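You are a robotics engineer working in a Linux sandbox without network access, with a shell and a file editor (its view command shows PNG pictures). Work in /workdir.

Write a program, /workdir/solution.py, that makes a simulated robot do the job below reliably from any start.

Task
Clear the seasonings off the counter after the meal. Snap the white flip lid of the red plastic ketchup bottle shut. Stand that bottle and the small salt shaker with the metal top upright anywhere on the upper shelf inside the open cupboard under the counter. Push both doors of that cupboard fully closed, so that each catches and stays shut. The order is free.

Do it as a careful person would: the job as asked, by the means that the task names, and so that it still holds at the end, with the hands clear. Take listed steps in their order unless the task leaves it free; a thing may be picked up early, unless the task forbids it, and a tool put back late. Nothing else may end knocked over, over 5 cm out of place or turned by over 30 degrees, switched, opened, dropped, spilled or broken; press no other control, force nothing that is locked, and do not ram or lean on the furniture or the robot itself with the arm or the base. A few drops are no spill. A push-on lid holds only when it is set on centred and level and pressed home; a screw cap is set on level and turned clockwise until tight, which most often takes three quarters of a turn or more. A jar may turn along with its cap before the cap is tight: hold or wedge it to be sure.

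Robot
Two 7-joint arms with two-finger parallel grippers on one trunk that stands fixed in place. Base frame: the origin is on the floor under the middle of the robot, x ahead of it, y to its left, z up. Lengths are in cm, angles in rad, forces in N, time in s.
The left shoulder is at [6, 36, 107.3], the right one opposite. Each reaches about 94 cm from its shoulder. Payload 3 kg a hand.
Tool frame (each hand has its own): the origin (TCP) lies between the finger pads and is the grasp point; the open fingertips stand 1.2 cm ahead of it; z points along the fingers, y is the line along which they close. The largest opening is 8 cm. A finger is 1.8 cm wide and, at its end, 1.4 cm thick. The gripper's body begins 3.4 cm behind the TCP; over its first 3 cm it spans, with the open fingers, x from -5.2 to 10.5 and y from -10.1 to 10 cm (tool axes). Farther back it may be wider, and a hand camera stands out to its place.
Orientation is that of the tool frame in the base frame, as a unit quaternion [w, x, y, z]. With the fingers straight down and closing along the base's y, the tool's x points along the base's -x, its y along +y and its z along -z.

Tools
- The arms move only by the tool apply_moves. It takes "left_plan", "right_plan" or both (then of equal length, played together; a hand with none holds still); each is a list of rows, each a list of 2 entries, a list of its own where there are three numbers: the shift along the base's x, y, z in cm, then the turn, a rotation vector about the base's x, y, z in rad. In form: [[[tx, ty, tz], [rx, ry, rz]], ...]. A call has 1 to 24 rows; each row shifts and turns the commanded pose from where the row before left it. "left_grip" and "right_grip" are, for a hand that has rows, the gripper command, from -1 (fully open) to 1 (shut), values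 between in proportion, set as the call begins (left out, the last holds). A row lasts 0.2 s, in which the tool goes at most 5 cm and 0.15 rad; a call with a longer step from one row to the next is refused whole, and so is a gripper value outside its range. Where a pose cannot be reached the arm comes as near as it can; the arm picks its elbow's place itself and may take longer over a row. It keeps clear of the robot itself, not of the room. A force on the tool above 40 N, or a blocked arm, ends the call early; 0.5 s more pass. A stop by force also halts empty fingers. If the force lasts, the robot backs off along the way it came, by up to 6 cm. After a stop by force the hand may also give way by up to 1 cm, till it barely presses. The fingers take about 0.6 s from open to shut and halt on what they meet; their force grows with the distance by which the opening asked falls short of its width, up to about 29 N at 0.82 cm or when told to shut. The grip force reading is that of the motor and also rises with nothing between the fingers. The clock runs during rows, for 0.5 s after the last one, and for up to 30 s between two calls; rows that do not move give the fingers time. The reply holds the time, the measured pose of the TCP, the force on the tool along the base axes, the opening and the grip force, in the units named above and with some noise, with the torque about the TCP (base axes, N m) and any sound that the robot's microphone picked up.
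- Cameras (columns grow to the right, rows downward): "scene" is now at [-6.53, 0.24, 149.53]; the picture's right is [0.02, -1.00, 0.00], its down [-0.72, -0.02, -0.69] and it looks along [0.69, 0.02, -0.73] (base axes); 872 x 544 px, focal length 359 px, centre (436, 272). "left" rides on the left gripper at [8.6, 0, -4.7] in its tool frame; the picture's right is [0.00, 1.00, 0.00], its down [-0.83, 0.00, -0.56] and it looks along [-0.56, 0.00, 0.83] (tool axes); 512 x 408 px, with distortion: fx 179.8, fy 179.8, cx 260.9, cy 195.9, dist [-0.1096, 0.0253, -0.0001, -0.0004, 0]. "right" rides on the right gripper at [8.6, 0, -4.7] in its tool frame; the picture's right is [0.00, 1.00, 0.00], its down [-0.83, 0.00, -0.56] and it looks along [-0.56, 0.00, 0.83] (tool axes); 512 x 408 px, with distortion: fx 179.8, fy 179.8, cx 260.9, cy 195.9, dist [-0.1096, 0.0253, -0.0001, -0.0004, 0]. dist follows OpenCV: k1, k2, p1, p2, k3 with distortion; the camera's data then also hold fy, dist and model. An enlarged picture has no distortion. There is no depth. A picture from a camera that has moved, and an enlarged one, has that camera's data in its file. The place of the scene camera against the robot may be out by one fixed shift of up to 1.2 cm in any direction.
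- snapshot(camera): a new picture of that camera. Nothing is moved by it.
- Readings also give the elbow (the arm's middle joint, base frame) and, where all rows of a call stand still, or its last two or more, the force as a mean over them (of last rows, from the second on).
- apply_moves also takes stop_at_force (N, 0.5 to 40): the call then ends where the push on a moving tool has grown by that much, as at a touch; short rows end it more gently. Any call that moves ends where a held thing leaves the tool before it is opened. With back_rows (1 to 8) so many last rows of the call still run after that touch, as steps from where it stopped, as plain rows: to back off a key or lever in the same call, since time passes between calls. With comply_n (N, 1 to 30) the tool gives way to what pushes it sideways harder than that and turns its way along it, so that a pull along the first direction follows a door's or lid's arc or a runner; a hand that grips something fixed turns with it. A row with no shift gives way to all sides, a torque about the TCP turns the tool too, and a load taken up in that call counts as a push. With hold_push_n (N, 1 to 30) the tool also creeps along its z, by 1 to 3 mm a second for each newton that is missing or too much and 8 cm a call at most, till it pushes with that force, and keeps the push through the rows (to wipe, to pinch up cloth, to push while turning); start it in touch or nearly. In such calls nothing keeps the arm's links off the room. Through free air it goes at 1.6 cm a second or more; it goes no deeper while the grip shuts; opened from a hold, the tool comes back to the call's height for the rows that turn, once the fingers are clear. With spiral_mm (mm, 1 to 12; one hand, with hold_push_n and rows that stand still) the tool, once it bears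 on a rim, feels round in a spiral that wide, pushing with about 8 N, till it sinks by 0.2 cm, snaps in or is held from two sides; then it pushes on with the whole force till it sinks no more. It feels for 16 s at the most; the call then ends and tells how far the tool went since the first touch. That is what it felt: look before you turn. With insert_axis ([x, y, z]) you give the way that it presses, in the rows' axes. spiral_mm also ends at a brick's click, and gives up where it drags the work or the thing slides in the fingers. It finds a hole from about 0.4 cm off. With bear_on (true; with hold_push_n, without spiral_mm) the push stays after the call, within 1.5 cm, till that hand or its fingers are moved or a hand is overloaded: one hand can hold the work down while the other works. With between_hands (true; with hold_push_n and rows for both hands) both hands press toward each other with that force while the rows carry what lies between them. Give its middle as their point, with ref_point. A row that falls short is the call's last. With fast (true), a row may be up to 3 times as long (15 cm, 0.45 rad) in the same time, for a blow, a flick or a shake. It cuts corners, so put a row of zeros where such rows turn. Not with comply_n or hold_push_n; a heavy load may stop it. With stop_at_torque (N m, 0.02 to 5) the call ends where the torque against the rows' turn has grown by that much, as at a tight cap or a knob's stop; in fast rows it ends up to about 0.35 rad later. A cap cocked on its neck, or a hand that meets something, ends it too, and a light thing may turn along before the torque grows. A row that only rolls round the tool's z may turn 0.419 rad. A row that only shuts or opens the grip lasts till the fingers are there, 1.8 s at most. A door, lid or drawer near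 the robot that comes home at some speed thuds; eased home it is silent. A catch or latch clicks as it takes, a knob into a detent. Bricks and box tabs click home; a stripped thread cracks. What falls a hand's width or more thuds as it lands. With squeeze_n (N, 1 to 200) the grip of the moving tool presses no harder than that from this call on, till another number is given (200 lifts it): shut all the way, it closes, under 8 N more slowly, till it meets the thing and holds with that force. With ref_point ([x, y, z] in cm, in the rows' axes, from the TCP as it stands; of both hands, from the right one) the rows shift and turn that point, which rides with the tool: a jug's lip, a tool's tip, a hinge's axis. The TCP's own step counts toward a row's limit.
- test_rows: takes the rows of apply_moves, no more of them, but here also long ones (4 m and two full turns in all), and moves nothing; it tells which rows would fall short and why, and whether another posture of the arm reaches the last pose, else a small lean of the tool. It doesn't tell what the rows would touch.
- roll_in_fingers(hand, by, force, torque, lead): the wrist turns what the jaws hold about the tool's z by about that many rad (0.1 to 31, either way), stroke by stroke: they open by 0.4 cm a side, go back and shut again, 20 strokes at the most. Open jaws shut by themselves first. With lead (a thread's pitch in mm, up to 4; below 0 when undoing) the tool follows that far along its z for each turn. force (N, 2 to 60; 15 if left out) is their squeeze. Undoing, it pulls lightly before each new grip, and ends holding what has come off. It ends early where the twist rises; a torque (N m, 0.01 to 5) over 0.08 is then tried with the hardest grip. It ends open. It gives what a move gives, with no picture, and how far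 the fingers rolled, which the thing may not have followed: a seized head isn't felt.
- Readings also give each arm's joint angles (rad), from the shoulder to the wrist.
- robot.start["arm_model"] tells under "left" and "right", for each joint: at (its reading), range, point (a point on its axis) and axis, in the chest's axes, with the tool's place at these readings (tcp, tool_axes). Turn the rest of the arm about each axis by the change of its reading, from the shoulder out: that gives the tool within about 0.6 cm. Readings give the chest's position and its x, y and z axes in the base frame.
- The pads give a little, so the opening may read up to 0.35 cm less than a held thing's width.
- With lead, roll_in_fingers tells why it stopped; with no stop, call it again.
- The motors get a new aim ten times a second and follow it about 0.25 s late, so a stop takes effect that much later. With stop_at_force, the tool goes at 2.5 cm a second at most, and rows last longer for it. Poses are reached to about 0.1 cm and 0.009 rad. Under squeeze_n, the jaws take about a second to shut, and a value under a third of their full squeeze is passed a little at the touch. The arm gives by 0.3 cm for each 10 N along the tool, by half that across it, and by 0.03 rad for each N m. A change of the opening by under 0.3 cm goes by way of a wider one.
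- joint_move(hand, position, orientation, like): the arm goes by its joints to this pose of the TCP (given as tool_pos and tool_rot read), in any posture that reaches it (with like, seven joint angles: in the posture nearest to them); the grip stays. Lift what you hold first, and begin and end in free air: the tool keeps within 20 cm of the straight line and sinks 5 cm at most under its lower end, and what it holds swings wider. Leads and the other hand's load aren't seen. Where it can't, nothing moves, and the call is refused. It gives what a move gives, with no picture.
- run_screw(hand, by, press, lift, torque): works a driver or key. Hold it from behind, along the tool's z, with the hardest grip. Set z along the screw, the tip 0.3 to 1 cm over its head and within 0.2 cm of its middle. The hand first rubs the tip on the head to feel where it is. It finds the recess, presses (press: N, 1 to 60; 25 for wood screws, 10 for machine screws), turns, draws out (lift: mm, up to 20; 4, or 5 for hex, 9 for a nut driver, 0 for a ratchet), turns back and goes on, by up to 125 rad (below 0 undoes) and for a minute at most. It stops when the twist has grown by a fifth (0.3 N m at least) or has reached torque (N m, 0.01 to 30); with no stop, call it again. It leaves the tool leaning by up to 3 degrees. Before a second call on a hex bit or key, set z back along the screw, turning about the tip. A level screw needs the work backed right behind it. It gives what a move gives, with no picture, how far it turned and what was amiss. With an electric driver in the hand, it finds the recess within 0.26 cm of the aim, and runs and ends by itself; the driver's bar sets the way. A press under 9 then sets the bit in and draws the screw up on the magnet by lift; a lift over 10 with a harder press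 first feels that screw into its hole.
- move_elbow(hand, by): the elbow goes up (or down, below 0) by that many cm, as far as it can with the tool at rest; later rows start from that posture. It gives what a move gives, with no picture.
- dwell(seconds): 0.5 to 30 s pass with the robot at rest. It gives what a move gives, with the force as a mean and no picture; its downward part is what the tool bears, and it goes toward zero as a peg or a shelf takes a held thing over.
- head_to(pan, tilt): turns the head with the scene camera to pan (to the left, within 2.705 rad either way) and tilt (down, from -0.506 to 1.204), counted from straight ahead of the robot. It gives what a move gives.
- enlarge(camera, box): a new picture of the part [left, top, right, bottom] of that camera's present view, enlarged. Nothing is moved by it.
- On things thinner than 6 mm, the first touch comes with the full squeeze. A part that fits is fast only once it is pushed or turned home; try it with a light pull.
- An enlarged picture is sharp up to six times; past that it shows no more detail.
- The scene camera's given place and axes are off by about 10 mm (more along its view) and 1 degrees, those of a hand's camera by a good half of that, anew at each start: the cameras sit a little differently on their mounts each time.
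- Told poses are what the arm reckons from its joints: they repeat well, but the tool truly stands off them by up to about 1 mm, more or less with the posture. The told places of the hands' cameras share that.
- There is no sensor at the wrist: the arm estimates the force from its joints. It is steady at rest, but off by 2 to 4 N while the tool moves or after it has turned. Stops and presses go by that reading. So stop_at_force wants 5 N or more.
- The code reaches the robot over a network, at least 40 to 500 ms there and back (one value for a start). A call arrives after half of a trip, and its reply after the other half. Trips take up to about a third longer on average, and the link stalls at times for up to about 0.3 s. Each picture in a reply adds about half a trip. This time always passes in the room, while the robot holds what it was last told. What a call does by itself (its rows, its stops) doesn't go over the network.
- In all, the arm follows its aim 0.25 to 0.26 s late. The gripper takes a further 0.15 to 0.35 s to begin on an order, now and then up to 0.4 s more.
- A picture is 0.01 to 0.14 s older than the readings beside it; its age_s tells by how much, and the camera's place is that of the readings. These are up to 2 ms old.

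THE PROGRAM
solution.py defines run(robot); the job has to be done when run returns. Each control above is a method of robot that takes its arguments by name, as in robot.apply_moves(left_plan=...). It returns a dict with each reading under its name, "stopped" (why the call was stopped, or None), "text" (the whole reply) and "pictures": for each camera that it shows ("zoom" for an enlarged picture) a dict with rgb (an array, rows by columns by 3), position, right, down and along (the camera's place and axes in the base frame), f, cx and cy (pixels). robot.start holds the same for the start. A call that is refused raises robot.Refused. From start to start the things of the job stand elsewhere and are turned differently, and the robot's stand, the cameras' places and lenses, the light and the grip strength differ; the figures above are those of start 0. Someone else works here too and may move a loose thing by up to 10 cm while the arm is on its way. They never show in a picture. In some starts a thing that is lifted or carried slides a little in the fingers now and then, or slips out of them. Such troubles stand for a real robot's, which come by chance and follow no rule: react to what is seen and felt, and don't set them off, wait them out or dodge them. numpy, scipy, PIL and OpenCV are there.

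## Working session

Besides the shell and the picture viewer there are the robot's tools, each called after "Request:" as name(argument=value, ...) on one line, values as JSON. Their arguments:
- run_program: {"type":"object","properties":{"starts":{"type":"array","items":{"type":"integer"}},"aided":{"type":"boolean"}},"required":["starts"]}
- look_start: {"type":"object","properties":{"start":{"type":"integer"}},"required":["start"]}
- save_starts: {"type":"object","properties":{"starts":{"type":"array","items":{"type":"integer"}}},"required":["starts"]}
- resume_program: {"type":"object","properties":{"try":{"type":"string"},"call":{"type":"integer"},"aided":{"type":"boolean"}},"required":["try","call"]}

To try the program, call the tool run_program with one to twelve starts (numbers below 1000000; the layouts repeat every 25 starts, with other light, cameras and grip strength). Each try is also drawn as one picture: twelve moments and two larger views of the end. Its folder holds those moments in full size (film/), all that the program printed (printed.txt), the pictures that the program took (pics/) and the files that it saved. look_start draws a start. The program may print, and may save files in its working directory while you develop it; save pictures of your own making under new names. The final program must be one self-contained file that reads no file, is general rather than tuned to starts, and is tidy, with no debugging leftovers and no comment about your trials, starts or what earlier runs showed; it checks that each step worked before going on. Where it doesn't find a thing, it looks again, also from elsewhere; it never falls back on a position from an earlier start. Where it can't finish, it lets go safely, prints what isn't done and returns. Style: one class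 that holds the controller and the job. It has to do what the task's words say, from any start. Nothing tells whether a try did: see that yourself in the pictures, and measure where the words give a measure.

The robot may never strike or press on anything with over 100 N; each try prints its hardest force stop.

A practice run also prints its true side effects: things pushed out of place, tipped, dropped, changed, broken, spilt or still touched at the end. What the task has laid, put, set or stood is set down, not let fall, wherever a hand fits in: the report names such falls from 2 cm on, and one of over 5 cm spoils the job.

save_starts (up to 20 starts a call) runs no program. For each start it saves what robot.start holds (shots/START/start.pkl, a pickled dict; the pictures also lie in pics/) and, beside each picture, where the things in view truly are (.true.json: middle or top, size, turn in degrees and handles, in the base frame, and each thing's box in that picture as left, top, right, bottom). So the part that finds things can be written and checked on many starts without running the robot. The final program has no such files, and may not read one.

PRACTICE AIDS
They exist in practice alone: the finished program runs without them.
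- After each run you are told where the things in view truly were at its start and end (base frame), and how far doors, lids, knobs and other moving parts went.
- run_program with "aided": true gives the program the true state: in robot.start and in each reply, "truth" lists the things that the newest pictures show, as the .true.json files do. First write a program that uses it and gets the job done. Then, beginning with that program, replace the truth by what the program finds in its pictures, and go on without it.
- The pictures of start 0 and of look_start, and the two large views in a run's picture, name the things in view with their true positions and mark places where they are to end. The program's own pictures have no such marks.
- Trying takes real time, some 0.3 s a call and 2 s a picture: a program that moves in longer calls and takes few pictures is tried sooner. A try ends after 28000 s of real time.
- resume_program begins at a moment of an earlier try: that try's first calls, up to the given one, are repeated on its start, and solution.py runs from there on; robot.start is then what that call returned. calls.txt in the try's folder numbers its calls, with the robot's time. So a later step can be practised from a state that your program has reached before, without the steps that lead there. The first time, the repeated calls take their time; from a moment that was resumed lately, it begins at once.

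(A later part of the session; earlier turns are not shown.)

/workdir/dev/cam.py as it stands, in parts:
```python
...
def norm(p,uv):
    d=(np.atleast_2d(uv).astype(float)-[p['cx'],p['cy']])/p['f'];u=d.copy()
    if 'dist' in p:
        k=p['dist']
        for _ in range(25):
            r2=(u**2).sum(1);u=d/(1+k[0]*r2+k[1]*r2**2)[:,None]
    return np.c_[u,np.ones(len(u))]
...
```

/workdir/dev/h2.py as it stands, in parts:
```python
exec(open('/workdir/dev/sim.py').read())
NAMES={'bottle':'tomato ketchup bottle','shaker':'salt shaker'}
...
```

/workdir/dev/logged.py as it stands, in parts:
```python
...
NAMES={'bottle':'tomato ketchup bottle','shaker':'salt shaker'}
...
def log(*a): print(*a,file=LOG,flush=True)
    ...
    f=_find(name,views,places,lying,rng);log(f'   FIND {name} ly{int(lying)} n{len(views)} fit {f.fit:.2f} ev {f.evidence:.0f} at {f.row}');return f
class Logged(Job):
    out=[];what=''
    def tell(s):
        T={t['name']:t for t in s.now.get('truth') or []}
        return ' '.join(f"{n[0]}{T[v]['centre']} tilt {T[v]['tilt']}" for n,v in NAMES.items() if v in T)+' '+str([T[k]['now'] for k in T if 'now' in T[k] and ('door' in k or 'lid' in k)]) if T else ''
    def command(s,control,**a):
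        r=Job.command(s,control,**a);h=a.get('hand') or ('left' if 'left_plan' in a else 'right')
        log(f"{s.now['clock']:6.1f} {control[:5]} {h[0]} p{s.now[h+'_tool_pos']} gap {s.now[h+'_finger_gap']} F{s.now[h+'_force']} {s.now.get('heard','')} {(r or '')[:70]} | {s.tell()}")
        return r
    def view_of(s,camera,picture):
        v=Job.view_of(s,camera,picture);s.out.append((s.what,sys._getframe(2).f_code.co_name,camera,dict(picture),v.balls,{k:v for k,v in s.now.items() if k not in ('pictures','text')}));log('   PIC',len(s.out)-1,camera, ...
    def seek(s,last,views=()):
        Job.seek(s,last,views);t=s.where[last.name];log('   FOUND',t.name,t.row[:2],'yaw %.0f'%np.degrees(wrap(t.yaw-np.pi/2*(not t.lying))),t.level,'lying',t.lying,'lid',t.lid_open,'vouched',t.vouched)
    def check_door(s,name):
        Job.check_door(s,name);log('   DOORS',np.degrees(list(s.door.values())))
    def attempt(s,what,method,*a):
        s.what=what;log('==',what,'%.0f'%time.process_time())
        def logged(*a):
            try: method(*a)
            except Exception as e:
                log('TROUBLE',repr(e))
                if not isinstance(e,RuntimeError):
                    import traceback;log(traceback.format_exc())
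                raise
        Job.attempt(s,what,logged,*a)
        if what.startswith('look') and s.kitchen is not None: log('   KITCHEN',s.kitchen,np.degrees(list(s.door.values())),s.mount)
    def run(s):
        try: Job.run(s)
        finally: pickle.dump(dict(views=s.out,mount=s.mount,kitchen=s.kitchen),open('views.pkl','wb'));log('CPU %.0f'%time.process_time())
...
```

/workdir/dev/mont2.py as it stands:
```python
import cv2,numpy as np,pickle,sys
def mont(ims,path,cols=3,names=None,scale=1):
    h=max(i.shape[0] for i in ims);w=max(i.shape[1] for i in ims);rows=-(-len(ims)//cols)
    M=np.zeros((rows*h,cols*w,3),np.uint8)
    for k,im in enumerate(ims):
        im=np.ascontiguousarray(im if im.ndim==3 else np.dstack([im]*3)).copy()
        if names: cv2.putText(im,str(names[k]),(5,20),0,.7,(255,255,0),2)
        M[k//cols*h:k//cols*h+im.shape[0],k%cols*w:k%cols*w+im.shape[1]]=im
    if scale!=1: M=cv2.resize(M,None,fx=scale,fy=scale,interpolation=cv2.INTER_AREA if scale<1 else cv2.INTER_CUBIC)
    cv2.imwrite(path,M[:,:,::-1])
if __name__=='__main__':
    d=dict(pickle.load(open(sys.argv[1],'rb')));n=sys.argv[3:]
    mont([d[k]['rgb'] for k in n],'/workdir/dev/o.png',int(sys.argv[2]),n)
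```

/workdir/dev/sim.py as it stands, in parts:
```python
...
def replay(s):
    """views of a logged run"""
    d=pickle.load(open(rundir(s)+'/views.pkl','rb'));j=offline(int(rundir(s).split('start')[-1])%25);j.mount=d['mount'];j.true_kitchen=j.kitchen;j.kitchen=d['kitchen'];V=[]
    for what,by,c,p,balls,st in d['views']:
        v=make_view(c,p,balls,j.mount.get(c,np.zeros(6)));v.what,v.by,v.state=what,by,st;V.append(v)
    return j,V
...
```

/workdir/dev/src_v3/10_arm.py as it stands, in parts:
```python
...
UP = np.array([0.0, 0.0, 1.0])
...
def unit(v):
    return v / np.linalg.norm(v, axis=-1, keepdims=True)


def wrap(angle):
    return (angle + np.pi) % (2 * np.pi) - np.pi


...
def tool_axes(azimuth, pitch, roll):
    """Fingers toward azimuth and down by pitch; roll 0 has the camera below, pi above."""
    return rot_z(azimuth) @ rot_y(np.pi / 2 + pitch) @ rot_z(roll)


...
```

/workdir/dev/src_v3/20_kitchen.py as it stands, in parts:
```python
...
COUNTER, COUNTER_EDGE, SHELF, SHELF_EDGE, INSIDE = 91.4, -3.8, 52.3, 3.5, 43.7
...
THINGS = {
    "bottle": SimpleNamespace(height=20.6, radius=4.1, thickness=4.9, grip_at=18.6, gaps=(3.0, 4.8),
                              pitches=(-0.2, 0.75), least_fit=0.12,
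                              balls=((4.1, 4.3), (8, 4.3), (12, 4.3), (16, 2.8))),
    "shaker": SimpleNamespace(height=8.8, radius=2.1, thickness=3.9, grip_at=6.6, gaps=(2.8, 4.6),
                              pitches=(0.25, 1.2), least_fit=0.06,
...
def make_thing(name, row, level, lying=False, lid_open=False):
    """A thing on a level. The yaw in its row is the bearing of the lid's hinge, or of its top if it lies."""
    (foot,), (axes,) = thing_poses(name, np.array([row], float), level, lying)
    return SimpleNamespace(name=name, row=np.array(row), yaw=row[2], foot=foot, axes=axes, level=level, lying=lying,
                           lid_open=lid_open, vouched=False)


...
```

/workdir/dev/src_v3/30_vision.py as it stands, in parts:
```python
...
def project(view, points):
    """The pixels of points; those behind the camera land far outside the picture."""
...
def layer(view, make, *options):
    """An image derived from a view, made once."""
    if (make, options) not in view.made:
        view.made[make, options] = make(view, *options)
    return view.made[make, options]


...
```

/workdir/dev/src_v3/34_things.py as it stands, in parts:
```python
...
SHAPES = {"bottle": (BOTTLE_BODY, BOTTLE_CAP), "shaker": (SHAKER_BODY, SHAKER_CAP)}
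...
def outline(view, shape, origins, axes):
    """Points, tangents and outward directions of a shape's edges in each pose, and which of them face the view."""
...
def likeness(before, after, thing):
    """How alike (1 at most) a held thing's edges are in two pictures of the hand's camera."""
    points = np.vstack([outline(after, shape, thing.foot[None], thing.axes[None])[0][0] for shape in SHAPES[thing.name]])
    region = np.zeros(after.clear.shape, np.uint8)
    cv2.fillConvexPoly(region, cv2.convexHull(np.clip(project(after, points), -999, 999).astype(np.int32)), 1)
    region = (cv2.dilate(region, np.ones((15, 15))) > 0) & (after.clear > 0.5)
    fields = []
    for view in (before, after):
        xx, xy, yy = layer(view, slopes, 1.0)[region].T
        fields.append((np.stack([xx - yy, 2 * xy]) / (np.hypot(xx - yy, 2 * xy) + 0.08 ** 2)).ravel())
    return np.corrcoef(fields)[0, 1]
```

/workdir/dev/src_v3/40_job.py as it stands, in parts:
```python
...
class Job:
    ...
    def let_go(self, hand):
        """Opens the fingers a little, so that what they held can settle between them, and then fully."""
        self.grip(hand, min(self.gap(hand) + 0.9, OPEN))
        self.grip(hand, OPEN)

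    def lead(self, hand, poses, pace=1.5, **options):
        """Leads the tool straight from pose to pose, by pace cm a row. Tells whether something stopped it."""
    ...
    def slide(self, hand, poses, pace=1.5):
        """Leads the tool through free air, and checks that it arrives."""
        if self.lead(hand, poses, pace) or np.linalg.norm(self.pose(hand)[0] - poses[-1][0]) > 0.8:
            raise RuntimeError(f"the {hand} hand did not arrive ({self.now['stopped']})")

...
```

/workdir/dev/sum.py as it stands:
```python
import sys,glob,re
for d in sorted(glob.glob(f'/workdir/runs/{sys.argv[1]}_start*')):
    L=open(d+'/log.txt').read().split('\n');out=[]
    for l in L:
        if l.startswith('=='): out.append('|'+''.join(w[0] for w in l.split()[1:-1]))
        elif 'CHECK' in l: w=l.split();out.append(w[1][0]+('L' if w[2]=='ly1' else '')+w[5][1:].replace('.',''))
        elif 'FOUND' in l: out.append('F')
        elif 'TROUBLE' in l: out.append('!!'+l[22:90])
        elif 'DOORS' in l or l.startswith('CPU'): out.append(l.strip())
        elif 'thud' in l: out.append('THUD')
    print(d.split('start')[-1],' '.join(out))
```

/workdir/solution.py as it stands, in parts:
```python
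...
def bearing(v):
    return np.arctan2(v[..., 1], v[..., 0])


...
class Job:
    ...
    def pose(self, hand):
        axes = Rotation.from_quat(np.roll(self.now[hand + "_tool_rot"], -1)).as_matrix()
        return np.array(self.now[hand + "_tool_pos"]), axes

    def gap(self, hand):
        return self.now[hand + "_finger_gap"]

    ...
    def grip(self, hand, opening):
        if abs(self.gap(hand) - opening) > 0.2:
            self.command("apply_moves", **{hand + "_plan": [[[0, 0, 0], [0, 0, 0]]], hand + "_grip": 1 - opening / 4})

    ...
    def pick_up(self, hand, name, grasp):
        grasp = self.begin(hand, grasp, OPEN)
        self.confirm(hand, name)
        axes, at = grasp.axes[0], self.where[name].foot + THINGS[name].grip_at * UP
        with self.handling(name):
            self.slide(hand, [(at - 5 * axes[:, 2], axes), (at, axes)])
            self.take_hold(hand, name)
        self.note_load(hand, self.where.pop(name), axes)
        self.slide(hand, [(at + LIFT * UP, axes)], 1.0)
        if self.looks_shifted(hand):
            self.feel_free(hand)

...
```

View /workdir/runs/025_start224/film.png

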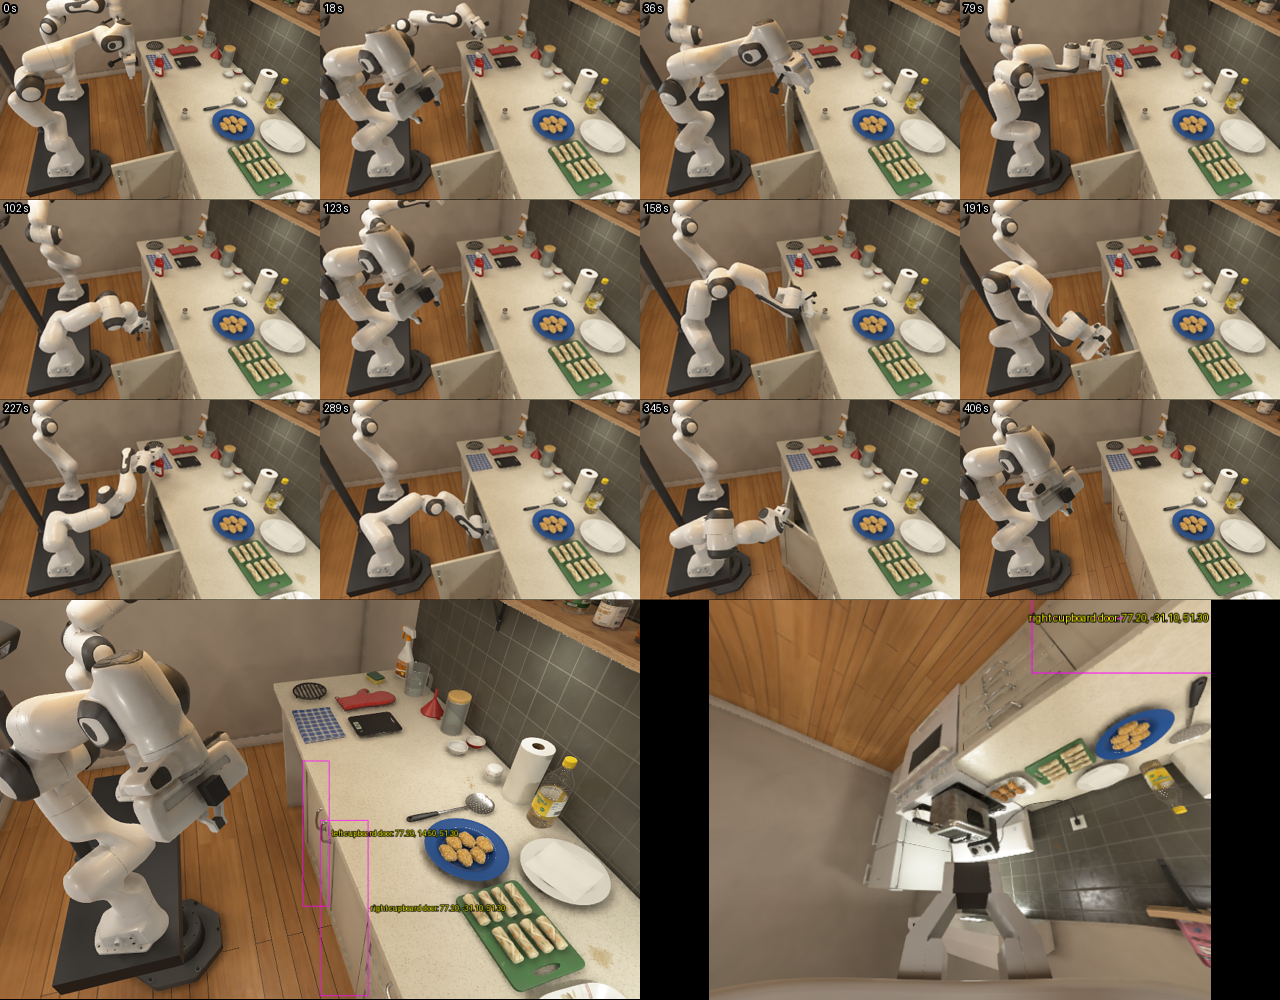

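```bash
cd /workdir && cat dev/t_slip.py && cat dev/sim.py && grep -n -B6 -A8 "gap 4\.[5-9]" runs/023_start221/log.txt | head -80
```

```text
"""emulated slips: the fingers open for a moment while the thing is low over a surface"""
exec(open('/workdir/dev/logged.py').read())
_like=likeness
def likeness(a,b,t):
    v=_like(a,b,t);log('   LIKE',t.name,'%.2f'%v,'slid' if T.fresh else 'same');T.fresh=False;return v
_lean=find_lean
def find_lean(thing,views,az,rng):
    f,l=_lean(thing,views,az,rng);log('   LEAN',thing.name,f,'%.1f'%np.degrees(l),J.tell());return f,l
class T(Logged):
    fresh=False;armed=None;todo=None
    def slip(s,hand):
        s.command('apply_moves',**{hand+'_plan':[[[0,0,0],[0,0,0]]],hand+'_grip':1-(s.gap(hand)+.7)/4});s.grip(hand,SHUT);T.fresh=True;log('   SLIPPED')
    def slide(s,hand,poses,pace=1.5):
        by=sys._getframe(1).f_code.co_name;L=s.load[hand]
        if L and s.todo.get(L.name) is not None and by in('pick_up','glide') and len(poses)==1:
            s.todo[L.name]-=1
            p,a=s.pose(hand);deep=within(s.kitchen,poses[0][0])[0]>COUNTER_EDGE
            if s.todo[L.name]<0 or not deep:
                s.todo[L.name]=None;f=1 if by=='pick_up' else s.r.uniform(.1,.8) if deep else .1
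                mid=Rotation.from_rotvec(f*Rotation.from_matrix(poses[0][1]@a.T).as_rotvec()).as_matrix()@a
                Logged.slide(s,hand,[(p+f*(poses[0][0]-p),mid)],pace);s.slip(hand)
        Logged.slide(s,hand,poses,pace)
    def release(s,hand,level,askew=False):
        L=s.load[hand]
        if level==SHELF and s.shelf.pop(L.name,False):
            p,a=s.pose(hand);b=-(4 if L.name=='bottle' else 2.5)*heading(s.kitchen[2]);Logged.slide(s,hand,[(p+b,a)]);s.slip(hand);Logged.slide(s,hand,[(p,a)])
        Logged.release(s,hand,level,askew)
    def open_steps(s): return [x for x in Logged.open_steps(s) if not x[0].startswith('shut the')]
def run(robot):
    global J
    J=T(robot);J.r=np.random.default_rng(int(robot.start['pictures']['scene']['rgb'].sum()))
    J.todo={n:int(J.r.integers(4)) for n in THINGS};J.shelf={n:J.r.random()<.5 for n in THINGS};log(J.todo,J.shelf);J.run()
"""offline harness"""
import sys,glob,pickle,time,re
sys.path.insert(0,'/workdir/dev')
exec(''.join(open(f).read() for f in sorted(glob.glob('/workdir/src/*.py'))))
from truth import kframe,things
from mont2 import mont
np.set_printoptions(precision=2,suppress=True,linewidth=200)
def true_world(j,T):
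    o,th=kframe(T);j.kitchen=np.array([o[0],o[1],th]);j.door={'left door':np.radians(T['left cupboard door']['now']),'right door':np.radians(T['right cupboard door']['now'])}
    B=T['tomato ketchup bottle'];S=T['salt shaker']
    j.where={'bottle':make_thing('bottle',[*B['centre'][:2],np.radians(B['yaw']+90)],COUNTER,lid_open=True),'shaker':make_thing('shaker',[*S['centre'][:2],0],COUNTER)}
    things_=[(17,-36.8,3.8,61.4),(16.5,5.7,7,58.8),(17.6,28.5,10,56)]
    j.clutter=dict(enumerate([block(j.kitchen,(x-r*.6,x+r*.6),(y-r*.6,y+r*.6),(52,t-r*.4),r*.4) for x,y,r,t in things_]+[block(j.kitchen,*b) for b in (((2,23),(36,66),(91,92.5)),((24,48),(35,80),(91,95)),((24,60),(-23,-15),(91,94)),((25,52),(-120,-24),(91,95)))]))
def offline(i):
    s=pickle.load(open(f'/workdir/shots/{i}/start.pkl','rb'));j=Job(SimpleNamespace(start=s));true_world(j,things(i));return j
def rundir(s): return sorted(glob.glob(f'/workdir/runs/{s}' if '_' in str(s) else f'/workdir/runs/*_start{s}'))[-1]
def replay(s):
    """views of a logged run"""
    d=pickle.load(open(rundir(s)+'/views.pkl','rb'));j=offline(int(rundir(s).split('start')[-1])%25);j.mount=d['mount'];j.true_kitchen=j.kitchen;j.kitchen=d['kitchen'];V=[]
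    for what,by,c,p,balls,st in d['views']:
        v=make_view(c,p,balls,j.mount.get(c,np.zeros(6)));v.what,v.by,v.state=what,by,st;V.append(v)
    return j,V
def draw(v,thing,k=1,colour=(0,255,0),im=None):
    im=cv2.resize(v.rgb,None,fx=k,fy=k,interpolation=cv2.INTER_CUBIC) if im is None else im
    for sh in SHAPES[thing.name]:
        P,T,O,S=outline(v,sh,thing.foot[None],thing.axes[None])
        for u in (project(v,P[S])+.5)*k-.5: cv2.circle(im,tuple(np.round(np.clip(u,-99,9999)*8).astype(int)),10,colour,-1,cv2.LINE_AA,3)
    return im
181- 262.4 apply l p[67.16, -5.09, 112.11] gap 3.9 F[0.1, -2.0, -2.5]   | b[67.2, -5.1, 103.2] tilt 0 s[74.2, 17.4, 56.7] tilt 0 [-0.0, 20.0, 90.0]
182-   PIC 37 left looks_shifted
183-   LIKE bottle 0.30 same
184- 264.5 apply l p[67.13, -5.15, 110.52] gap 3.9 F[0.9, 0.1, -2.2]   | b[67.1, -5.2, 101.6] tilt 0 s[74.2, 17.4, 56.7] tilt 0 [-0.0, 20.0, 90.0]
185- 265.4 apply l p[67.11, -5.19, 112.03] gap 3.9 F[-0.6, 1.3, -2.2]   | b[67.2, -5.2, 103.2] tilt 0 s[74.2, 17.4, 56.7] tilt 0 [-0.0, 20.0, 90.0]
186- 266.4 apply l p[66.3, -7.34, 112.08] gap 3.9 F[-1.4, 1.0, -1.0]   | b[66.3, -7.4, 103.2] tilt 0 s[74.2, 17.4, 56.7] tilt 0 [-0.0, 20.0, 90.0]
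187: 267.7 apply l p[66.31, -7.31, 112.11] gap 4.6 F[-1.1, 1.0, 1.8]   | b[65.0, -8.8, 101.2] tilt 25 s[74.2, 17.4, 56.7] tilt 0 [-0.0, 20.0, 90.0]
188- 269.4 apply l p[66.3, -7.34, 112.06] gap 0.0 F[-1.0, -0.4, 0.9] thud  | b[20.0, -54.1, 4.4] tilt 93 s[74.2, 17.4, 56.7] tilt 0 [-0.0, 20.0, 89.8]
189-   SLIPPED
190- 272.2 apply l p[58.51, -27.57, 111.99] gap 0.0 F[-3.4, 0.2, 1.9]   | b[14.2, -61.2, 2.6] tilt 90 s[74.2, 17.4, 56.7] tilt 0 [-0.0, 20.0, 89.8]
191-TROUBLE RuntimeError('the bottle slipped out of the fingers')
192-== clear the left hand 74
193- 274.3 joint l p[86.69, 22.81, 125.28] gap 0.0 F[-1.1, 2.3, -0.5]   | b[14.2, -61.2, 2.6] tilt 90 s[74.2, 17.4, 56.7] tilt 0 [-0.0, 20.0, 89.8]
194- 276.6 joint l p[67.89, 77.06, 134.86] gap 0.0 F[-1.9, 1.1, -1.5]   | b[14.2, -61.2, 2.6] tilt 90 s[74.2, 17.4, 56.7] tilt 0 [-0.0, 20.0, 89.8]
195- 278.6 joint l p[27.5, 93.83, 140.31] gap 0.0 F[-1.0, -0.3, 1.5]   | b[14.2, -61.2, 2.6] tilt 90 s[74.2, 17.4, 56.7] tilt 0 [-0.0, 20.0, 89.8]
```

```bash
cd /workdir && cat > dev/probe.py <<'EOF'
exec(open('/workdir/dev/logged.py').read())
def run(robot):
    j=Logged(robot);h='left'
    p,a=j.pose(h);print(p,'closing axis',np.degrees(bearing(a[:,1])),'fingers',np.degrees(bearing(a[:,2])),j.gap(h))
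    def tell(tag):
        r=robot.dwell(seconds=.5);r=robot.snapshot(camera='scene');t={t['name']:t for t in r['truth']}.get(NAMES['bottle'],{});print(tag,j.gap(h),j.now[h+'_force'],j.now[h+'_moment'],{k:t.get(k) for k in ('centre','tilt','yaw')})
    tell('held')
    j.grip(h,8);tell('wide')
EOF
echo "exec(open('/workdir/dev/probe.py').read())" > solution.py
for s in 211 216 220 221; do echo $s; grep -B3 -A0 SLIPPED runs/023_start$s/log.txt | cut -c1-150 | grep -v -e '--' -e SLIPPED | grep -v "gap 3\.[3-5]" | head -9; done
```

```text
211
 259.0 apply l p[60.71, 26.5, 100.03] gap 4.22 F[1.3, -0.2, 1.7]   | b[81.1, 39.7, 101.2] tilt 0 s[61.2, 26.6, 95.8] tilt 0 [-0.0, 54.7, 90.0]
 260.7 apply l p[60.71, 26.5, 100.03] gap 3.24 F[0.8, 0.0, 1.7]   | b[81.1, 39.7, 101.2] tilt 0 s[60.7, 26.6, 95.8] tilt 0 [-0.0, 54.7, 90.0]
 317.1 apply l p[72.06, 13.53, 60.91] gap 4.21 F[-0.4, -0.7, 1.0]   | b[81.1, 39.7, 101.2] tilt 0 s[72.1, 13.8, 56.7] tilt 0 [-0.0, 54.7, 90.0]
 318.3 apply l p[72.06, 13.53, 60.91] gap 3.23 F[-0.4, -0.5, 0.8]   | b[81.1, 39.7, 101.2] tilt 0 s[72.2, 13.8, 56.7] tilt 0 [-0.0, 54.7, 90.0]
 367.8 apply l p[78.59, 25.71, 112.01] gap 3.9 F[-0.7, 0.8, -2.8]   | b[78.6, 25.7, 103.1] tilt 0 s[73.8, 15.6, 56.7] tilt 0 [0.1, 54.7, 90.0]
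 369.3 apply l p[78.62, 25.67, 112.0] gap 4.6 F[-1.4, 1.0, -0.6]   | b[78.6, 25.7, 101.2] tilt 0 s[73.8, 15.6, 56.7] tilt 0 [-0.0, 54.7, 90.0]
 371.0 apply l p[78.61, 25.67, 111.99] gap 3.88 F[-1.7, 1.0, -0.7]   | b[78.6, 25.7, 101.2] tilt 0 s[73.8, 15.6, 56.7] tilt 0 [0.0, 54.7, 90.0]
 434.3 apply l p[80.22, 7.57, 72.91] gap 3.88 F[0.5, -0.7, -2.2]   | b[80.1, 7.5, 64.0] tilt 3 s[73.8, 15.6, 56.7] tilt 0 [0.1, 54.7, 90.0]
 435.5 apply l p[80.23, 7.55, 72.92] gap 4.58 F[0.4, -0.6, -0.1]   | b[79.6, 7.3, 62.1] tilt 0 s[73.8, 15.6, 56.7] tilt 0 [-0.0, 54.7, 90.0]
216
 116.2 apply l p[32.94, 92.97, 100.01] gap 4.21 F[-0.2, 1.1, -0.7]   | b[45.0, 85.7, 101.2] tilt 0 s[33.1, 92.8, 95.8] tilt 0 [-0.0, 20.0, 90.0]
 117.4 apply l p[32.94, 92.96, 100.01] gap 3.27 F[-0.3, 1.4, -0.8]   | b[45.0, 85.7, 101.2] tilt 0 s[33.1, 92.8, 95.8] tilt 0 [-0.0, 20.0, 90.0]
 174.7 apply l p[41.59, 76.86, 60.88] gap 4.16 F[0.1, 1.4, -0.8]   | b[45.0, 85.7, 101.2] tilt 0 s[42.1, 76.8, 56.7] tilt 0 [-0.0, 20.0, 90.0]
 176.4 apply l p[41.59, 76.87, 60.89] gap 3.24 F[-0.4, 1.4, -0.7]   | b[45.0, 85.7, 101.2] tilt 0 s[42.0, 76.6, 56.7] tilt 1 [-0.0, 20.0, 90.0]
 221.1 apply l p[44.99, 85.81, 111.99] gap 3.89 F[-1.0, -1.9, -3.2]   | b[45.1, 85.7, 103.2] tilt 0 s[42.0, 79.0, 56.7] tilt 0 [-0.0, 20.0, 90.0]
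 222.2 apply l p[44.97, 85.83, 112.02] gap 4.6 F[-2.1, -2.0, -0.5]   | b[46.5, 84.8, 100.9] tilt 31 s[42.0, 79.0, 56.7] tilt 0 [-0.0, 20.0, 90.0]
 223.9 apply l p[44.97, 85.83, 112.01] gap 0.0 F[-1.5, -1.6, -0.1]   | b[42.4, 84.3, 94.0] tilt 90 s[42.0, 79.0, 56.7] tilt 0 [0.0, 20.0, 90.0]
220
 142.8 apply r p[64.62, -0.83, 100.02] gap 4.19 F[-2.5, -4.4, 0.0]   | b[90.2, -5.4, 101.2] tilt 0 s[64.6, -0.8, 95.8] tilt 0 [-0.0, 20.0, 90.0]
 144.0 apply r p[64.61, -0.83, 100.02] gap 3.26 F[-2.6, -4.3, -0.3]   | b[90.2, -5.4, 101.2] tilt 0 s[64.6, -0.8, 95.8] tilt 0 [-0.0, 20.0, 90.0]
 256.0 apply r p[66.16, -0.61, 111.9] gap 3.9 F[-0.4, -0.5, -2.6]   | b[66.2, -0.7, 103.1] tilt 1 s[74.2, -60.2, 56.7] tilt 0 [-0.0, 20.0, 90.0]
 257.2 apply r p[66.12, -0.58, 111.93] gap 4.58 F[-0.2, -0.7, -0.6]   | b[32.5, 0.4, 28.1] tilt 53 s[74.2, -60.2, 56.7] tilt 0 [0.0, 20.0, 90.0]
 258.5 apply r p[66.12, -0.59, 111.92] gap 0.0 F[-0.3, -0.8, -0.7] thud, thud  | b[42.9, -10.2, 2.6] tilt 90 s[74.2, -60.2, 56.7] tilt 0 [-0.0, 20.0, 
221
 144.0 apply l p[64.63, 2.88, 100.08] gap 4.21 F[-2.7, -0.5, -4.2]   | b[75.0, 15.6, 101.2] tilt 0 s[64.6, 2.5, 95.8] tilt 0 [-0.0, 20.0, 90.0]
 145.7 apply l p[64.63, 2.88, 100.06] gap 3.28 F[-3.1, -1.1, -3.2]   | b[75.0, 15.6, 101.2] tilt 0 s[64.5, 2.6, 95.8] tilt 1 [-0.0, 20.0, 90.0]
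 266.4 apply l p[66.3, -7.34, 112.08] gap 3.9 F[-1.4, 1.0, -1.0]   | b[66.3, -7.4, 103.2] tilt 0 s[74.2, 17.4, 56.7] tilt 0 [-0.0, 20.0, 90.0]
 267.7 apply l p[66.31, -7.31, 112.11] gap 4.6 F[-1.1, 1.0, 1.8]   | b[65.0, -8.8, 101.2] tilt 25 s[74.2, 17.4, 56.7] tilt 0 [-0.0, 20.0, 90.0]
 269.4 apply l p[66.3, -7.34, 112.06] gap 0.0 F[-1.0, -0.4, 0.9] thud  | b[20.0, -54.1, 4.4] tilt 93 s[74.2, 17.4, 56.7] tilt 0 [-0.0, 20.0, 89.8]
```

Request:
resume_program(try="runs/023_start221", call=147, aided=true)

```text
start 221: the program ran to its end; ended at 271 s after 5 calls; force stops 0; side effects: ketchup tipped; ketchup was dropped, not set down; tomato ketchup bottle was let fall 8 cm into its place; picture: runs/026_start221/film.png
truly, at the start (base frame, cm): tomato ketchup bottle flip lid middle [75.1, 18.3, 113.0], turned to 100.0 degrees (shut 0.0, open 150.0); tomato ketchup bottle middle [75.0, 15.6, 101.2], turned -3.0 degrees; salt shaker middle [66.3, 7.5, 95.8], turned 109.0 degrees; left cupboard door middle [59.3, 55.5, 51.3], turned to 20.0 degrees (shut 0.0, open 108.0); right cupboard door middle [43.5, -13.0, 51.3], turned to 90.0 degrees (shut 0.0, open 108.0)
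truly, at the end (base frame, cm): tomato ketchup bottle flip lid middle [63.7, 4.0, 94.0], turned to 0.0 degrees (shut 0.0, open 150.0); tomato ketchup bottle middle [64.6, -6.2, 94.0], turned 5.0 degrees; salt shaker middle [74.2, 17.4, 56.7], turned 128.0 degrees; left cupboard door middle [59.3, 55.5, 51.3], turned to 20.0 degrees (shut 0.0, open 108.0); right cupboard door middle [43.5, -13.0, 51.3], turned to 90.0 degrees (shut 0.0, open 108.0); raw chicken nugget middle [95.0, -7.0, 93.3], turned -89.0 degrees; raw chicken nugget middle [99.2, -10.4, 93.3], turned -93.0 degrees; raw chicken nugget middle [99.2, -3.6, 93.3], turned 94.0 degrees; spring roll middle [92.3, -28.5, 93.8], turned -87.0 degrees; dinner plate middle [101.5, -7.0, 92.6], turned -90.0 degrees; spring roll middle [96.9, -28.5, 93.7], turned 88.0 degrees; raw chicken nugget middle [104.1, -10.5, 93.2], turned 87.0 degrees; raw chicken nugget middle [104.0, -3.6, 93.3], turned -87.0 degrees; spring roll middle [101.5, -28.3, 93.7], turned -88.0 degrees
truly, parts that move: tomato ketchup bottle flip lid turns from 0 (shut) to 150 (open) degrees: 100 at the start, -0 to 100 on the way, 0 at the end; left cupboard door turns from 0 (shut) to 108 (open) degrees: 20 at the start, 20 to 20 on the way, 20 at the end; right cupboard door turns from 0 (shut) to 108 (open) degrees: 90 at the start, 90 to 90 on the way, 90 at the end
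[ 66.32  -7.33 112.08] closing axis 79.44645662927645 fingers -10.561925697300847 3.9
held 3.9 [-1.4, 1.0, -1.0] [-0.2, 0.19, -0.01] {'centre': [66.3, -7.4, 103.2], 'tilt': 0, 'yaw': -26.0}
wide 7.96 [-1.6, 0.3, 1.1] [-0.06, 0.11, 0.06] {'centre': [64.6, -6.2, 94.0], 'tilt': 90, 'yaw': 5.0}
```

```bash
cd /workdir && cat > dev/probe.py <<'EOF'
exec(open('/workdir/dev/logged.py').read())
def run(robot):
    j=Logged(robot);h='left'
    def B():
        robot.dwell(seconds=.5);r=robot.snapshot(camera='scene');return {t['name']:t for t in r['truth']}.get(NAMES['bottle'],{})
    def tell(tag):
        t=B();print(tag,j.gap(h),j.now[h+'_force'],{k:t.get(k) for k in ('centre','tilt','yaw')});return t
    p,a=j.pose(h);az=bearing(a[:,2])
    j.slide(h,[(p+[5,6,0],a)]);p,a=j.pose(h)
    j.lead(h,[(p-3*UP,a)],.25,stop_at_force=6);tell('down');j.let_go(h);t=tell('let go')
    for pitch,rel,drop in ((.3,15,2),(.06,70,2),(.18,15,2),(.06,40,2),(.06,15,.5),(.06,15,1),(.06,15,2)):
        # regrip, turn the bottle so that its wide axis is rel degrees off the fingers
        for k in range(3):
            t=B();d=wrap(2*(az-np.radians(rel)-np.radians(t['yaw'])))/2
            if abs(d)<.08: break
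            d=np.clip(d,-.6,.6);at=np.r_[t['centre'][:2],COUNTER+18.6]
            a0,a1=(tool_axes(az+s*d/2,.3,0) for s in (-1,1))
            j.lead(h,[(at,a0)]);j.grip(h,0);j.lead(h,[(at+.7*UP,a0),(at+.7*UP,a1)]);j.lead(h,[(at-UP,a1)],.25,stop_at_force=6);j.let_go(h)
        t=B();at=np.r_[t['centre'][:2],COUNTER+18.6];a=tool_axes(az,pitch,0)
        j.lead(h,[(at,a)]);j.grip(h,0);j.lead(h,[(at+drop*UP,a)],1.0);tell(f'pitch {pitch} rel {rel} drop {drop} held')
        j.grip(h,8);t=tell('   open')
        if t['tilt']>10: break
EOF
```

```text
(no output)
```

Request:
resume_program(try="runs/023_start221", call=147, aided=true)

```text
start 221: the program ran to its end; ended at 286 s after 20 calls; force stops 0; side effects: ketchup tipped; ketchup was dropped, not set down; tomato ketchup bottle was let fall 7 cm into its place; picture: runs/027_start221/film.png
truly, at the start (base frame, cm): tomato ketchup bottle flip lid middle [75.1, 18.3, 113.0], turned to 100.0 degrees (shut 0.0, open 150.0); tomato ketchup bottle middle [75.0, 15.6, 101.2], turned -3.0 degrees; salt shaker middle [66.3, 7.5, 95.8], turned 109.0 degrees; left cupboard door middle [59.3, 55.5, 51.3], turned to 20.0 degrees (shut 0.0, open 108.0); right cupboard door middle [43.5, -13.0, 51.3], turned to 90.0 degrees (shut 0.0, open 108.0)
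truly, at the end (base frame, cm): tomato ketchup bottle flip lid middle [73.9, 12.1, 94.0], turned to 0.0 degrees (shut 0.0, open 150.0); tomato ketchup bottle middle [71.7, 2.1, 94.0], turned -13.0 degrees; salt shaker middle [74.2, 17.4, 56.7], turned 128.0 degrees; left cupboard door middle [59.3, 55.5, 51.3], turned to 20.0 degrees (shut 0.0, open 108.0); right cupboard door middle [43.5, -13.0, 51.3], turned to 90.0 degrees (shut 0.0, open 108.0); raw chicken nugget middle [95.0, -7.0, 93.3], turned -89.0 degrees; raw chicken nugget middle [99.2, -3.6, 93.3], turned 94.0 degrees; raw chicken nugget middle [99.2, -10.4, 93.3], turned -93.0 degrees; dinner plate middle [101.5, -7.0, 92.6], turned -90.0 degrees; raw chicken nugget middle [104.0, -3.6, 93.3], turned -87.0 degrees; raw chicken nugget middle [104.1, -10.5, 93.2], turned 87.0 degrees; spring roll middle [92.3, -28.5, 93.8], turned -87.0 degrees; skimmer middle [106.5, 11.5, 92.3], turned 1.0 degrees; spring roll middle [96.9, -28.5, 93.7], turned 88.0 degrees; raw chicken nugget middle [108.3, -7.0, 93.4], turned 91.0 degrees; spring roll middle [101.5, -28.3, 93.7], turned -88.0 degrees
truly, parts that move: tomato ketchup bottle flip lid turns from 0 (shut) to 150 (open) degrees: 100 at the start, -0 to 100 on the way, 0 at the end; left cupboard door turns from 0 (shut) to 108 (open) degrees: 20 at the start, 20 to 20 on the way, 20 at the end; right cupboard door turns from 0 (shut) to 108 (open) degrees: 90 at the start, 90 to 90 on the way, 90 at the end
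down 3.9 [0.2, 0.1, -0.4] {'centre': [71.3, -1.3, 101.2], 'tilt': 0, 'yaw': -26.0}
let go 8.0 [0.5, 0.2, -0.2] {'centre': [71.3, -1.4, 101.2], 'tilt': 0, 'yaw': -26.0}
pitch 0.3 rel 15 drop 2 held 3.94 [0.9, 1.3, -3.0] {'centre': [71.5, -1.5, 103.1], 'tilt': 0, 'yaw': -26.0}
   open 8.0 [0.6, 1.4, -0.7] {'centre': [71.7, 2.1, 94.0], 'tilt': 90, 'yaw': -13.0}
```

```bash
cd /workdir && cp dev/src_v3/../../runs/025_start224/solution.py /tmp/ 2>/dev/null; cat src/*.py > solution.py; cat dev/h3.py | head -40; cat > dev/h4.py <<'EOF'
exec(open('/workdir/dev/sim.py').read())
ims=[]
for r in ('023_start221','023_start220','023_start216'):
    j,V=replay(r)
    H=[v for v in V if v.by in('note_load','looks_shifted') and v.state[v.camera+'_finger_gap']>3.7]
    print(r,[(v.by,v.state[v.camera+'_tool_pos']) for v in H])
    ims+=[v.rgb for v in H[:2]]
cv2.imwrite('/workdir/dev/m.png',np.vstack([np.hstack(ims[0::2]),np.hstack(ims[1::2])])[...,::-1])
EOF
export OMP_NUM_THREADS=1 OPENBLAS_NUM_THREADS=1; python dev/h4.py
```

```text
src=open('/workdir/dev/h2.py').read();exec(src[:src.index("if __name__")])
def region(c,v):
    f,a=seat_poses(c.name,c.pos,c.ax,c.ref,np.zeros((1,3)))
    m=np.zeros(v.clear.shape,np.uint8)
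    for sh in SHAPES[c.name]:
        P,T,O,S=outline(v,sh,f,a)
        for u in project(v,P[S]): cv2.circle(m,tuple(np.clip(u,-999,9999).astype(int)),12,1,-1)
    return m*(v.clear>.5)
def field(v,blur):
    xx,xy,yy=layer(v,slopes,blur).transpose(2,0,1);z=(xx-yy)+2j*xy;s=np.sqrt(np.abs(z))
    return z/(np.abs(z)+.08**2)
def score(a,b,m):
    a,b=a[m>0],b[m>0];a=a-a.mean();b=b-b.mean()
    return (a*b.conj()).real.sum()/np.sqrt((abs(a)**2).sum()*(abs(b)**2).sum())
ref=None;ims=[];line=''
for c in cases('022_*'):
    v=make_view(c.c,c.p,c.balls,c.mount)
    if ref is None or c.ref is not ref.ref:
        print(line);ref=c;m=region(c,v);F=[field(v,b) for b in (1.,2.)];line=f"{c.tag} {c.name[0]} {'up' if c.ref[0,2]>0 else 'dn'}: "
        im=v.rgb.copy();im[m>0,1]=im[m>0,1]//2+120;ims.append(im);continue
    sl=np.linalg.norm(np.array(c.t['centre'])-c.pos)-(THINGS[c.name].grip_at-MID[c.name])
    line+='%s%.2f '%('*' if sl>1.5 else '+' if sl>.35 else '',score(F[0],field(v,1.),m))
print(line)
mont(ims,'/workdir/dev/o.png',6,scale=.6)
023_start221 [('note_load', [74.95, 15.56, 110.03]), ('looks_shifted', [75.05, 15.47, 111.94]), ('looks_shifted', [71.08, 5.17, 111.98]), ('looks_shifted', [67.16, -5.09, 112.11])]
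023_start220 [('note_load', [90.15, -5.4, 109.96]), ('looks_shifted', [90.26, -5.49, 112.05]), ('looks_shifted', [78.65, -3.14, 112.07]), ('looks_shifted', [67.04, -0.75, 111.92])]
023_start216 [('note_load', [44.97, 85.83, 109.99]), ('note_load', [52.04, 85.5, 111.29]), ('note_load', [51.0, 86.84, 110.0]), ('looks_shifted', [51.02, 86.81, 112.03]), ('looks_shifted', [58.69, 79.51, 112.04]), ('looks_shifted', [66.05, 72.22, 112.11]), ('looks_shifted', [75.06, 63.62, 112.06])]
```

View /workdir/dev/m.png

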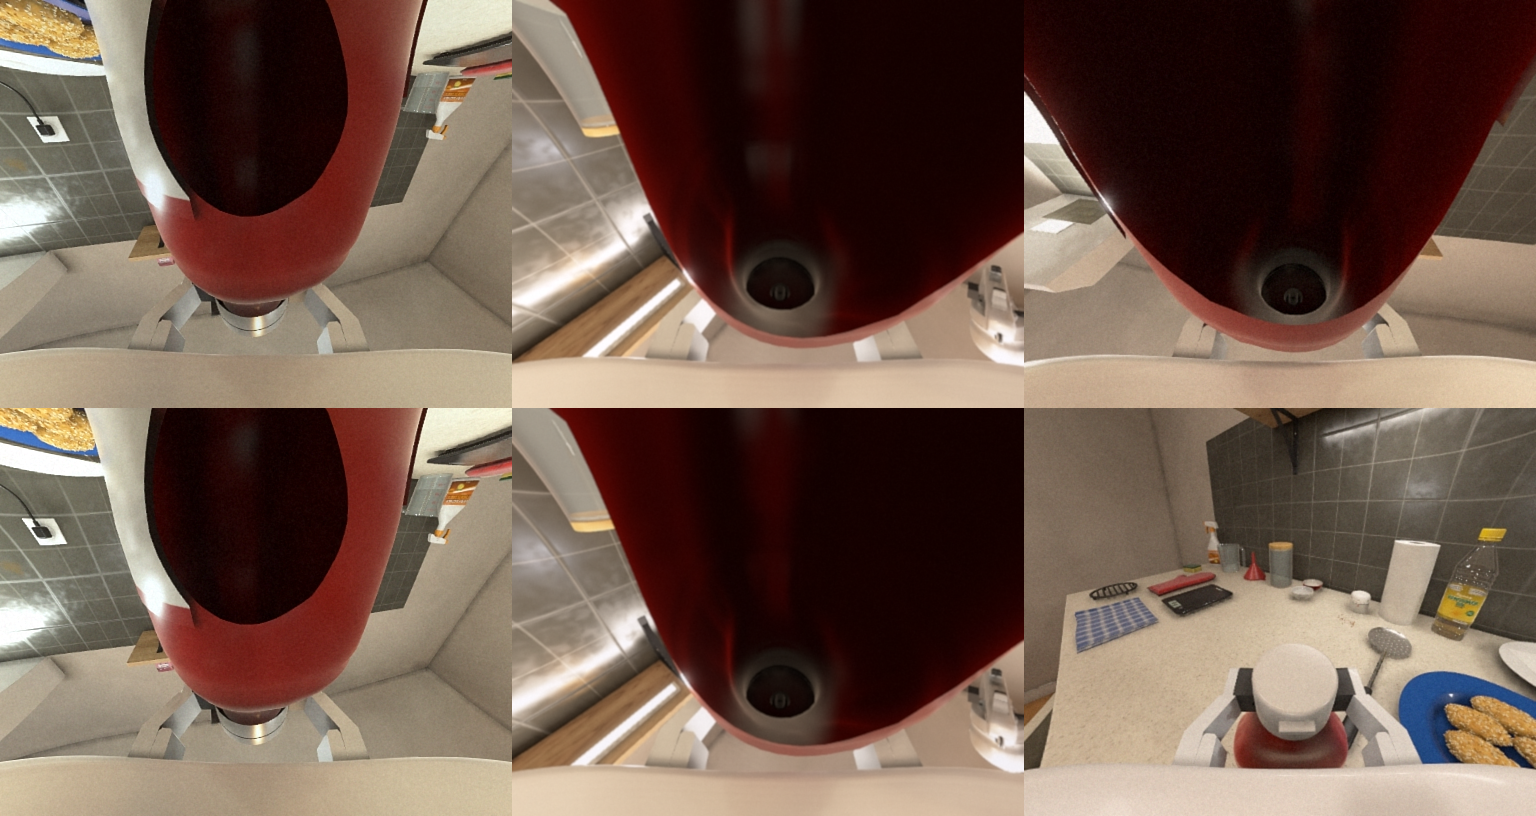

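```bash
cd /workdir && cat > dev/h5.py <<'EOF'
exec(open('/workdir/dev/sim.py').read())
def fields(a,b,region):
    F=[]
    for v in (a,b):
        xx,xy,yy=layer(v,slopes,1.0)[region].T
        F.append((np.stack([xx-yy,2*xy])/(np.hypot(xx-yy,2*xy)+.08**2)).ravel())
    return np.corrcoef(F)[0,1]
def band(a,b,t,r):
    m=np.zeros(b.clear.shape,np.uint8)
    for sh in SHAPES[t.name]:
        P,_,_,S=outline(b,sh,t.foot[None],t.axes[None])
        for u in np.clip(project(b,P[S]),-999,999).astype(int): cv2.circle(m,tuple(u),r,1,-1)
    return fields(a,b,(m>0)&(b.clear>.5))
def hull(a,b,t,r):
    P=np.vstack([outline(b,sh,t.foot[None],t.axes[None])[0][0] for sh in SHAPES[t.name]])
    P=P[unit(P-b.pos)@b.axes[:,2]>.55]
    m=np.zeros(b.clear.shape,np.uint8);cv2.fillConvexPoly(m,cv2.convexHull(project(b,P).astype(np.int32)),1)
    return fields(a,b,(cv2.dilate(m,np.ones((r,r)))>0)&(b.clear>.5))
for r in sorted(glob.glob('/workdir/runs/023_*')):
    r=r.split('/')[-1];j,V=replay(r);prev=None
    for v in V:
        if v.by not in('note_load','looks_shifted'): continue
        j.now=v.state;h=v.camera;pos,ax=j.pose(h);T={t['name']:t for t in v.state['truth']}
        name='bottle' if j.gap(h)>3.7 else 'shaker';t=T.get({'bottle':'tomato ketchup bottle','shaker':'salt shaker'}[name])
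        rel=(np.array(t['centre'])-pos)@ax if t else np.full(3,np.nan)
        th=make_thing(name,[*pos[:2],np.radians(t['yaw']+90) if t else 0],pos[2]-THINGS[name].grip_at)
        if v.by=='looks_shifted':
            print(r[-3:],name[0],'up' if ax[2,0]>0 else 'dn','moved %.1f'%np.linalg.norm(rel-prel),'old %.2f band %.2f hull %.2f'%(likeness(prev,v,th),band(prev,v,th,12),hull(prev,v,th,15)))
        prev,prel=v,rel
EOF
export OMP_NUM_THREADS=1 OPENBLAS_NUM_THREADS=1; python dev/h5.py
```

```text
211 s up moved 2.1 old -0.04 band -0.02 hull -0.04
211 s up moved 2.1 old 0.21 band 0.25 hull 0.21
211 s up moved 0.0 old 0.92 band 0.91 hull 0.92
211 s up moved 0.1 old 0.68 band 0.66 hull 0.68
211 s up moved 0.1 old 0.69 band 0.65 hull 0.69
211 s up moved 0.1 old 0.62 band 0.61 hull 0.62
211 b up moved 0.0 old 0.97 band 0.97 hull 0.97
211 b up moved 0.1 old 0.88 band 0.86 hull 0.88
211 b up moved 1.9 old 0.26 band 0.29 hull 0.26
211 b up moved 0.1 old 0.97 band 0.97 hull 0.97
211 b up moved 0.0 old 0.90 band 0.89 hull 0.90
211 b up moved 0.1 old 0.94 band 0.93 hull 0.94
216 s up moved 2.0 old 0.08 band 0.08 hull 0.08
216 s up moved 0.0 old 0.86 band 0.84 hull 0.86
216 s up moved 0.1 old 0.43 band 0.40 hull 0.43
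216 s up moved 0.0 old 0.42 band 0.39 hull 0.42
216 s up moved 0.1 old 0.59 band 0.55 hull 0.59
216 b dn moved 0.1 old 0.35 band 0.80 hull 0.57
216 b dn moved 0.1 old 0.30 band 0.69 hull 0.46
216 b dn moved 0.1 old 0.29 band 0.66 hull 0.44
216 b dn moved 0.1 old 0.32 band 0.70 hull 0.47
220 s up moved 0.1 old 0.90 band 0.88 hull 0.90
220 s up moved 0.1 old 0.58 band 0.54 hull 0.58
220 s up moved 2.0 old 0.05 band 0.03 hull 0.05
220 s up moved 0.1 old 0.86 band 0.82 hull 0.86
220 s up moved 0.0 old 0.99 band 0.99 hull 0.99
220 s up moved 0.1 old 0.75 band 0.73 hull 0.75
220 b dn moved 0.1 old 0.36 band 0.76 hull 0.51
220 b dn moved 0.0 old 0.28 band 0.64 hull 0.39
220 b dn moved 0.1 old 0.30 band 0.65 hull 0.42
221 s up moved 0.1 old 0.80 band 0.77 hull 0.80
221 s up moved 0.0 old 0.66 band 0.62 hull 0.66
221 s up moved 2.1 old 0.08 band 0.08 hull 0.08
221 s up moved 0.1 old 0.85 band 0.83 hull 0.85
221 s up moved 0.0 old 0.94 band 0.94 hull 0.94
221 s up moved 0.1 old 0.52 band 0.46 hull 0.52
221 b dn moved 0.0 old 0.35 band 0.87 hull 0.39
221 b dn moved 0.1 old 0.31 band 0.79 hull 0.34
221 b dn moved 0.0 old 0.30 band 0.77 hull 0.34
```

```bash
cd /workdir && python - <<'EOF'
import re
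p='src/34_things.py';s=open(p).read()
old=s[s.index("    points = np.vstack([outline(after, shape"):s.index("    fields = []\n")]
new='''    region = np.zeros(after.clear.shape, np.uint8)
    for shape in SHAPES[thing.name]:
        points, _, _, shown = outline(after, shape, thing.foot[None], thing.axes[None])
        for pixel in np.clip(project(after, points[shown]), -999, 999).astype(int):
            cv2.circle(region, pixel, 12, 1, -1)
    region = (region > 0) & (after.clear > 0.5)
'''
open(p,'w').write(s.replace(old,new))
p='dev/logged.py';s=open(p).read()
s=s.replace("class Logged(Job):","""_like0=likeness
def likeness(a,b,t):
    v=_like0(a,b,t);log('   LIKE',t.name,'%.2f'%v);return v
_lean0=find_lean
def find_lean(thing,views,az,rng):
    f,l=_lean0(thing,views,az,rng);log('   LEAN',thing.name,f,'%.1f'%np.degrees(l));return f,l
class Logged(Job):""")
open(p,'w').write(s)
p='dev/sum.py';s=open(p).read()
s=s.replace("        elif 'FOUND'","        elif 'LIKE' in l: out.append('~'+l.split()[2][1:]) if float(l.split()[2])<.5 else 0\n        elif 'LEAN' in l: out.append('LEAN'+l.split()[-1])\n        elif 'FOUND'")
open(p,'w').write(s)
EOF
export OMP_NUM_THREADS=1 OPENBLAS_NUM_THREADS=1; python dev/h5.py | head -3; echo "exec(open('/workdir/dev/logged.py').read())" > solution.py
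```

```text
211 s up moved 2.1 old -0.02 band -0.02 hull -0.04
211 s up moved 2.1 old 0.25 band 0.25 hull 0.21
211 s up moved 0.0 old 0.91 band 0.91 hull 0.92
```

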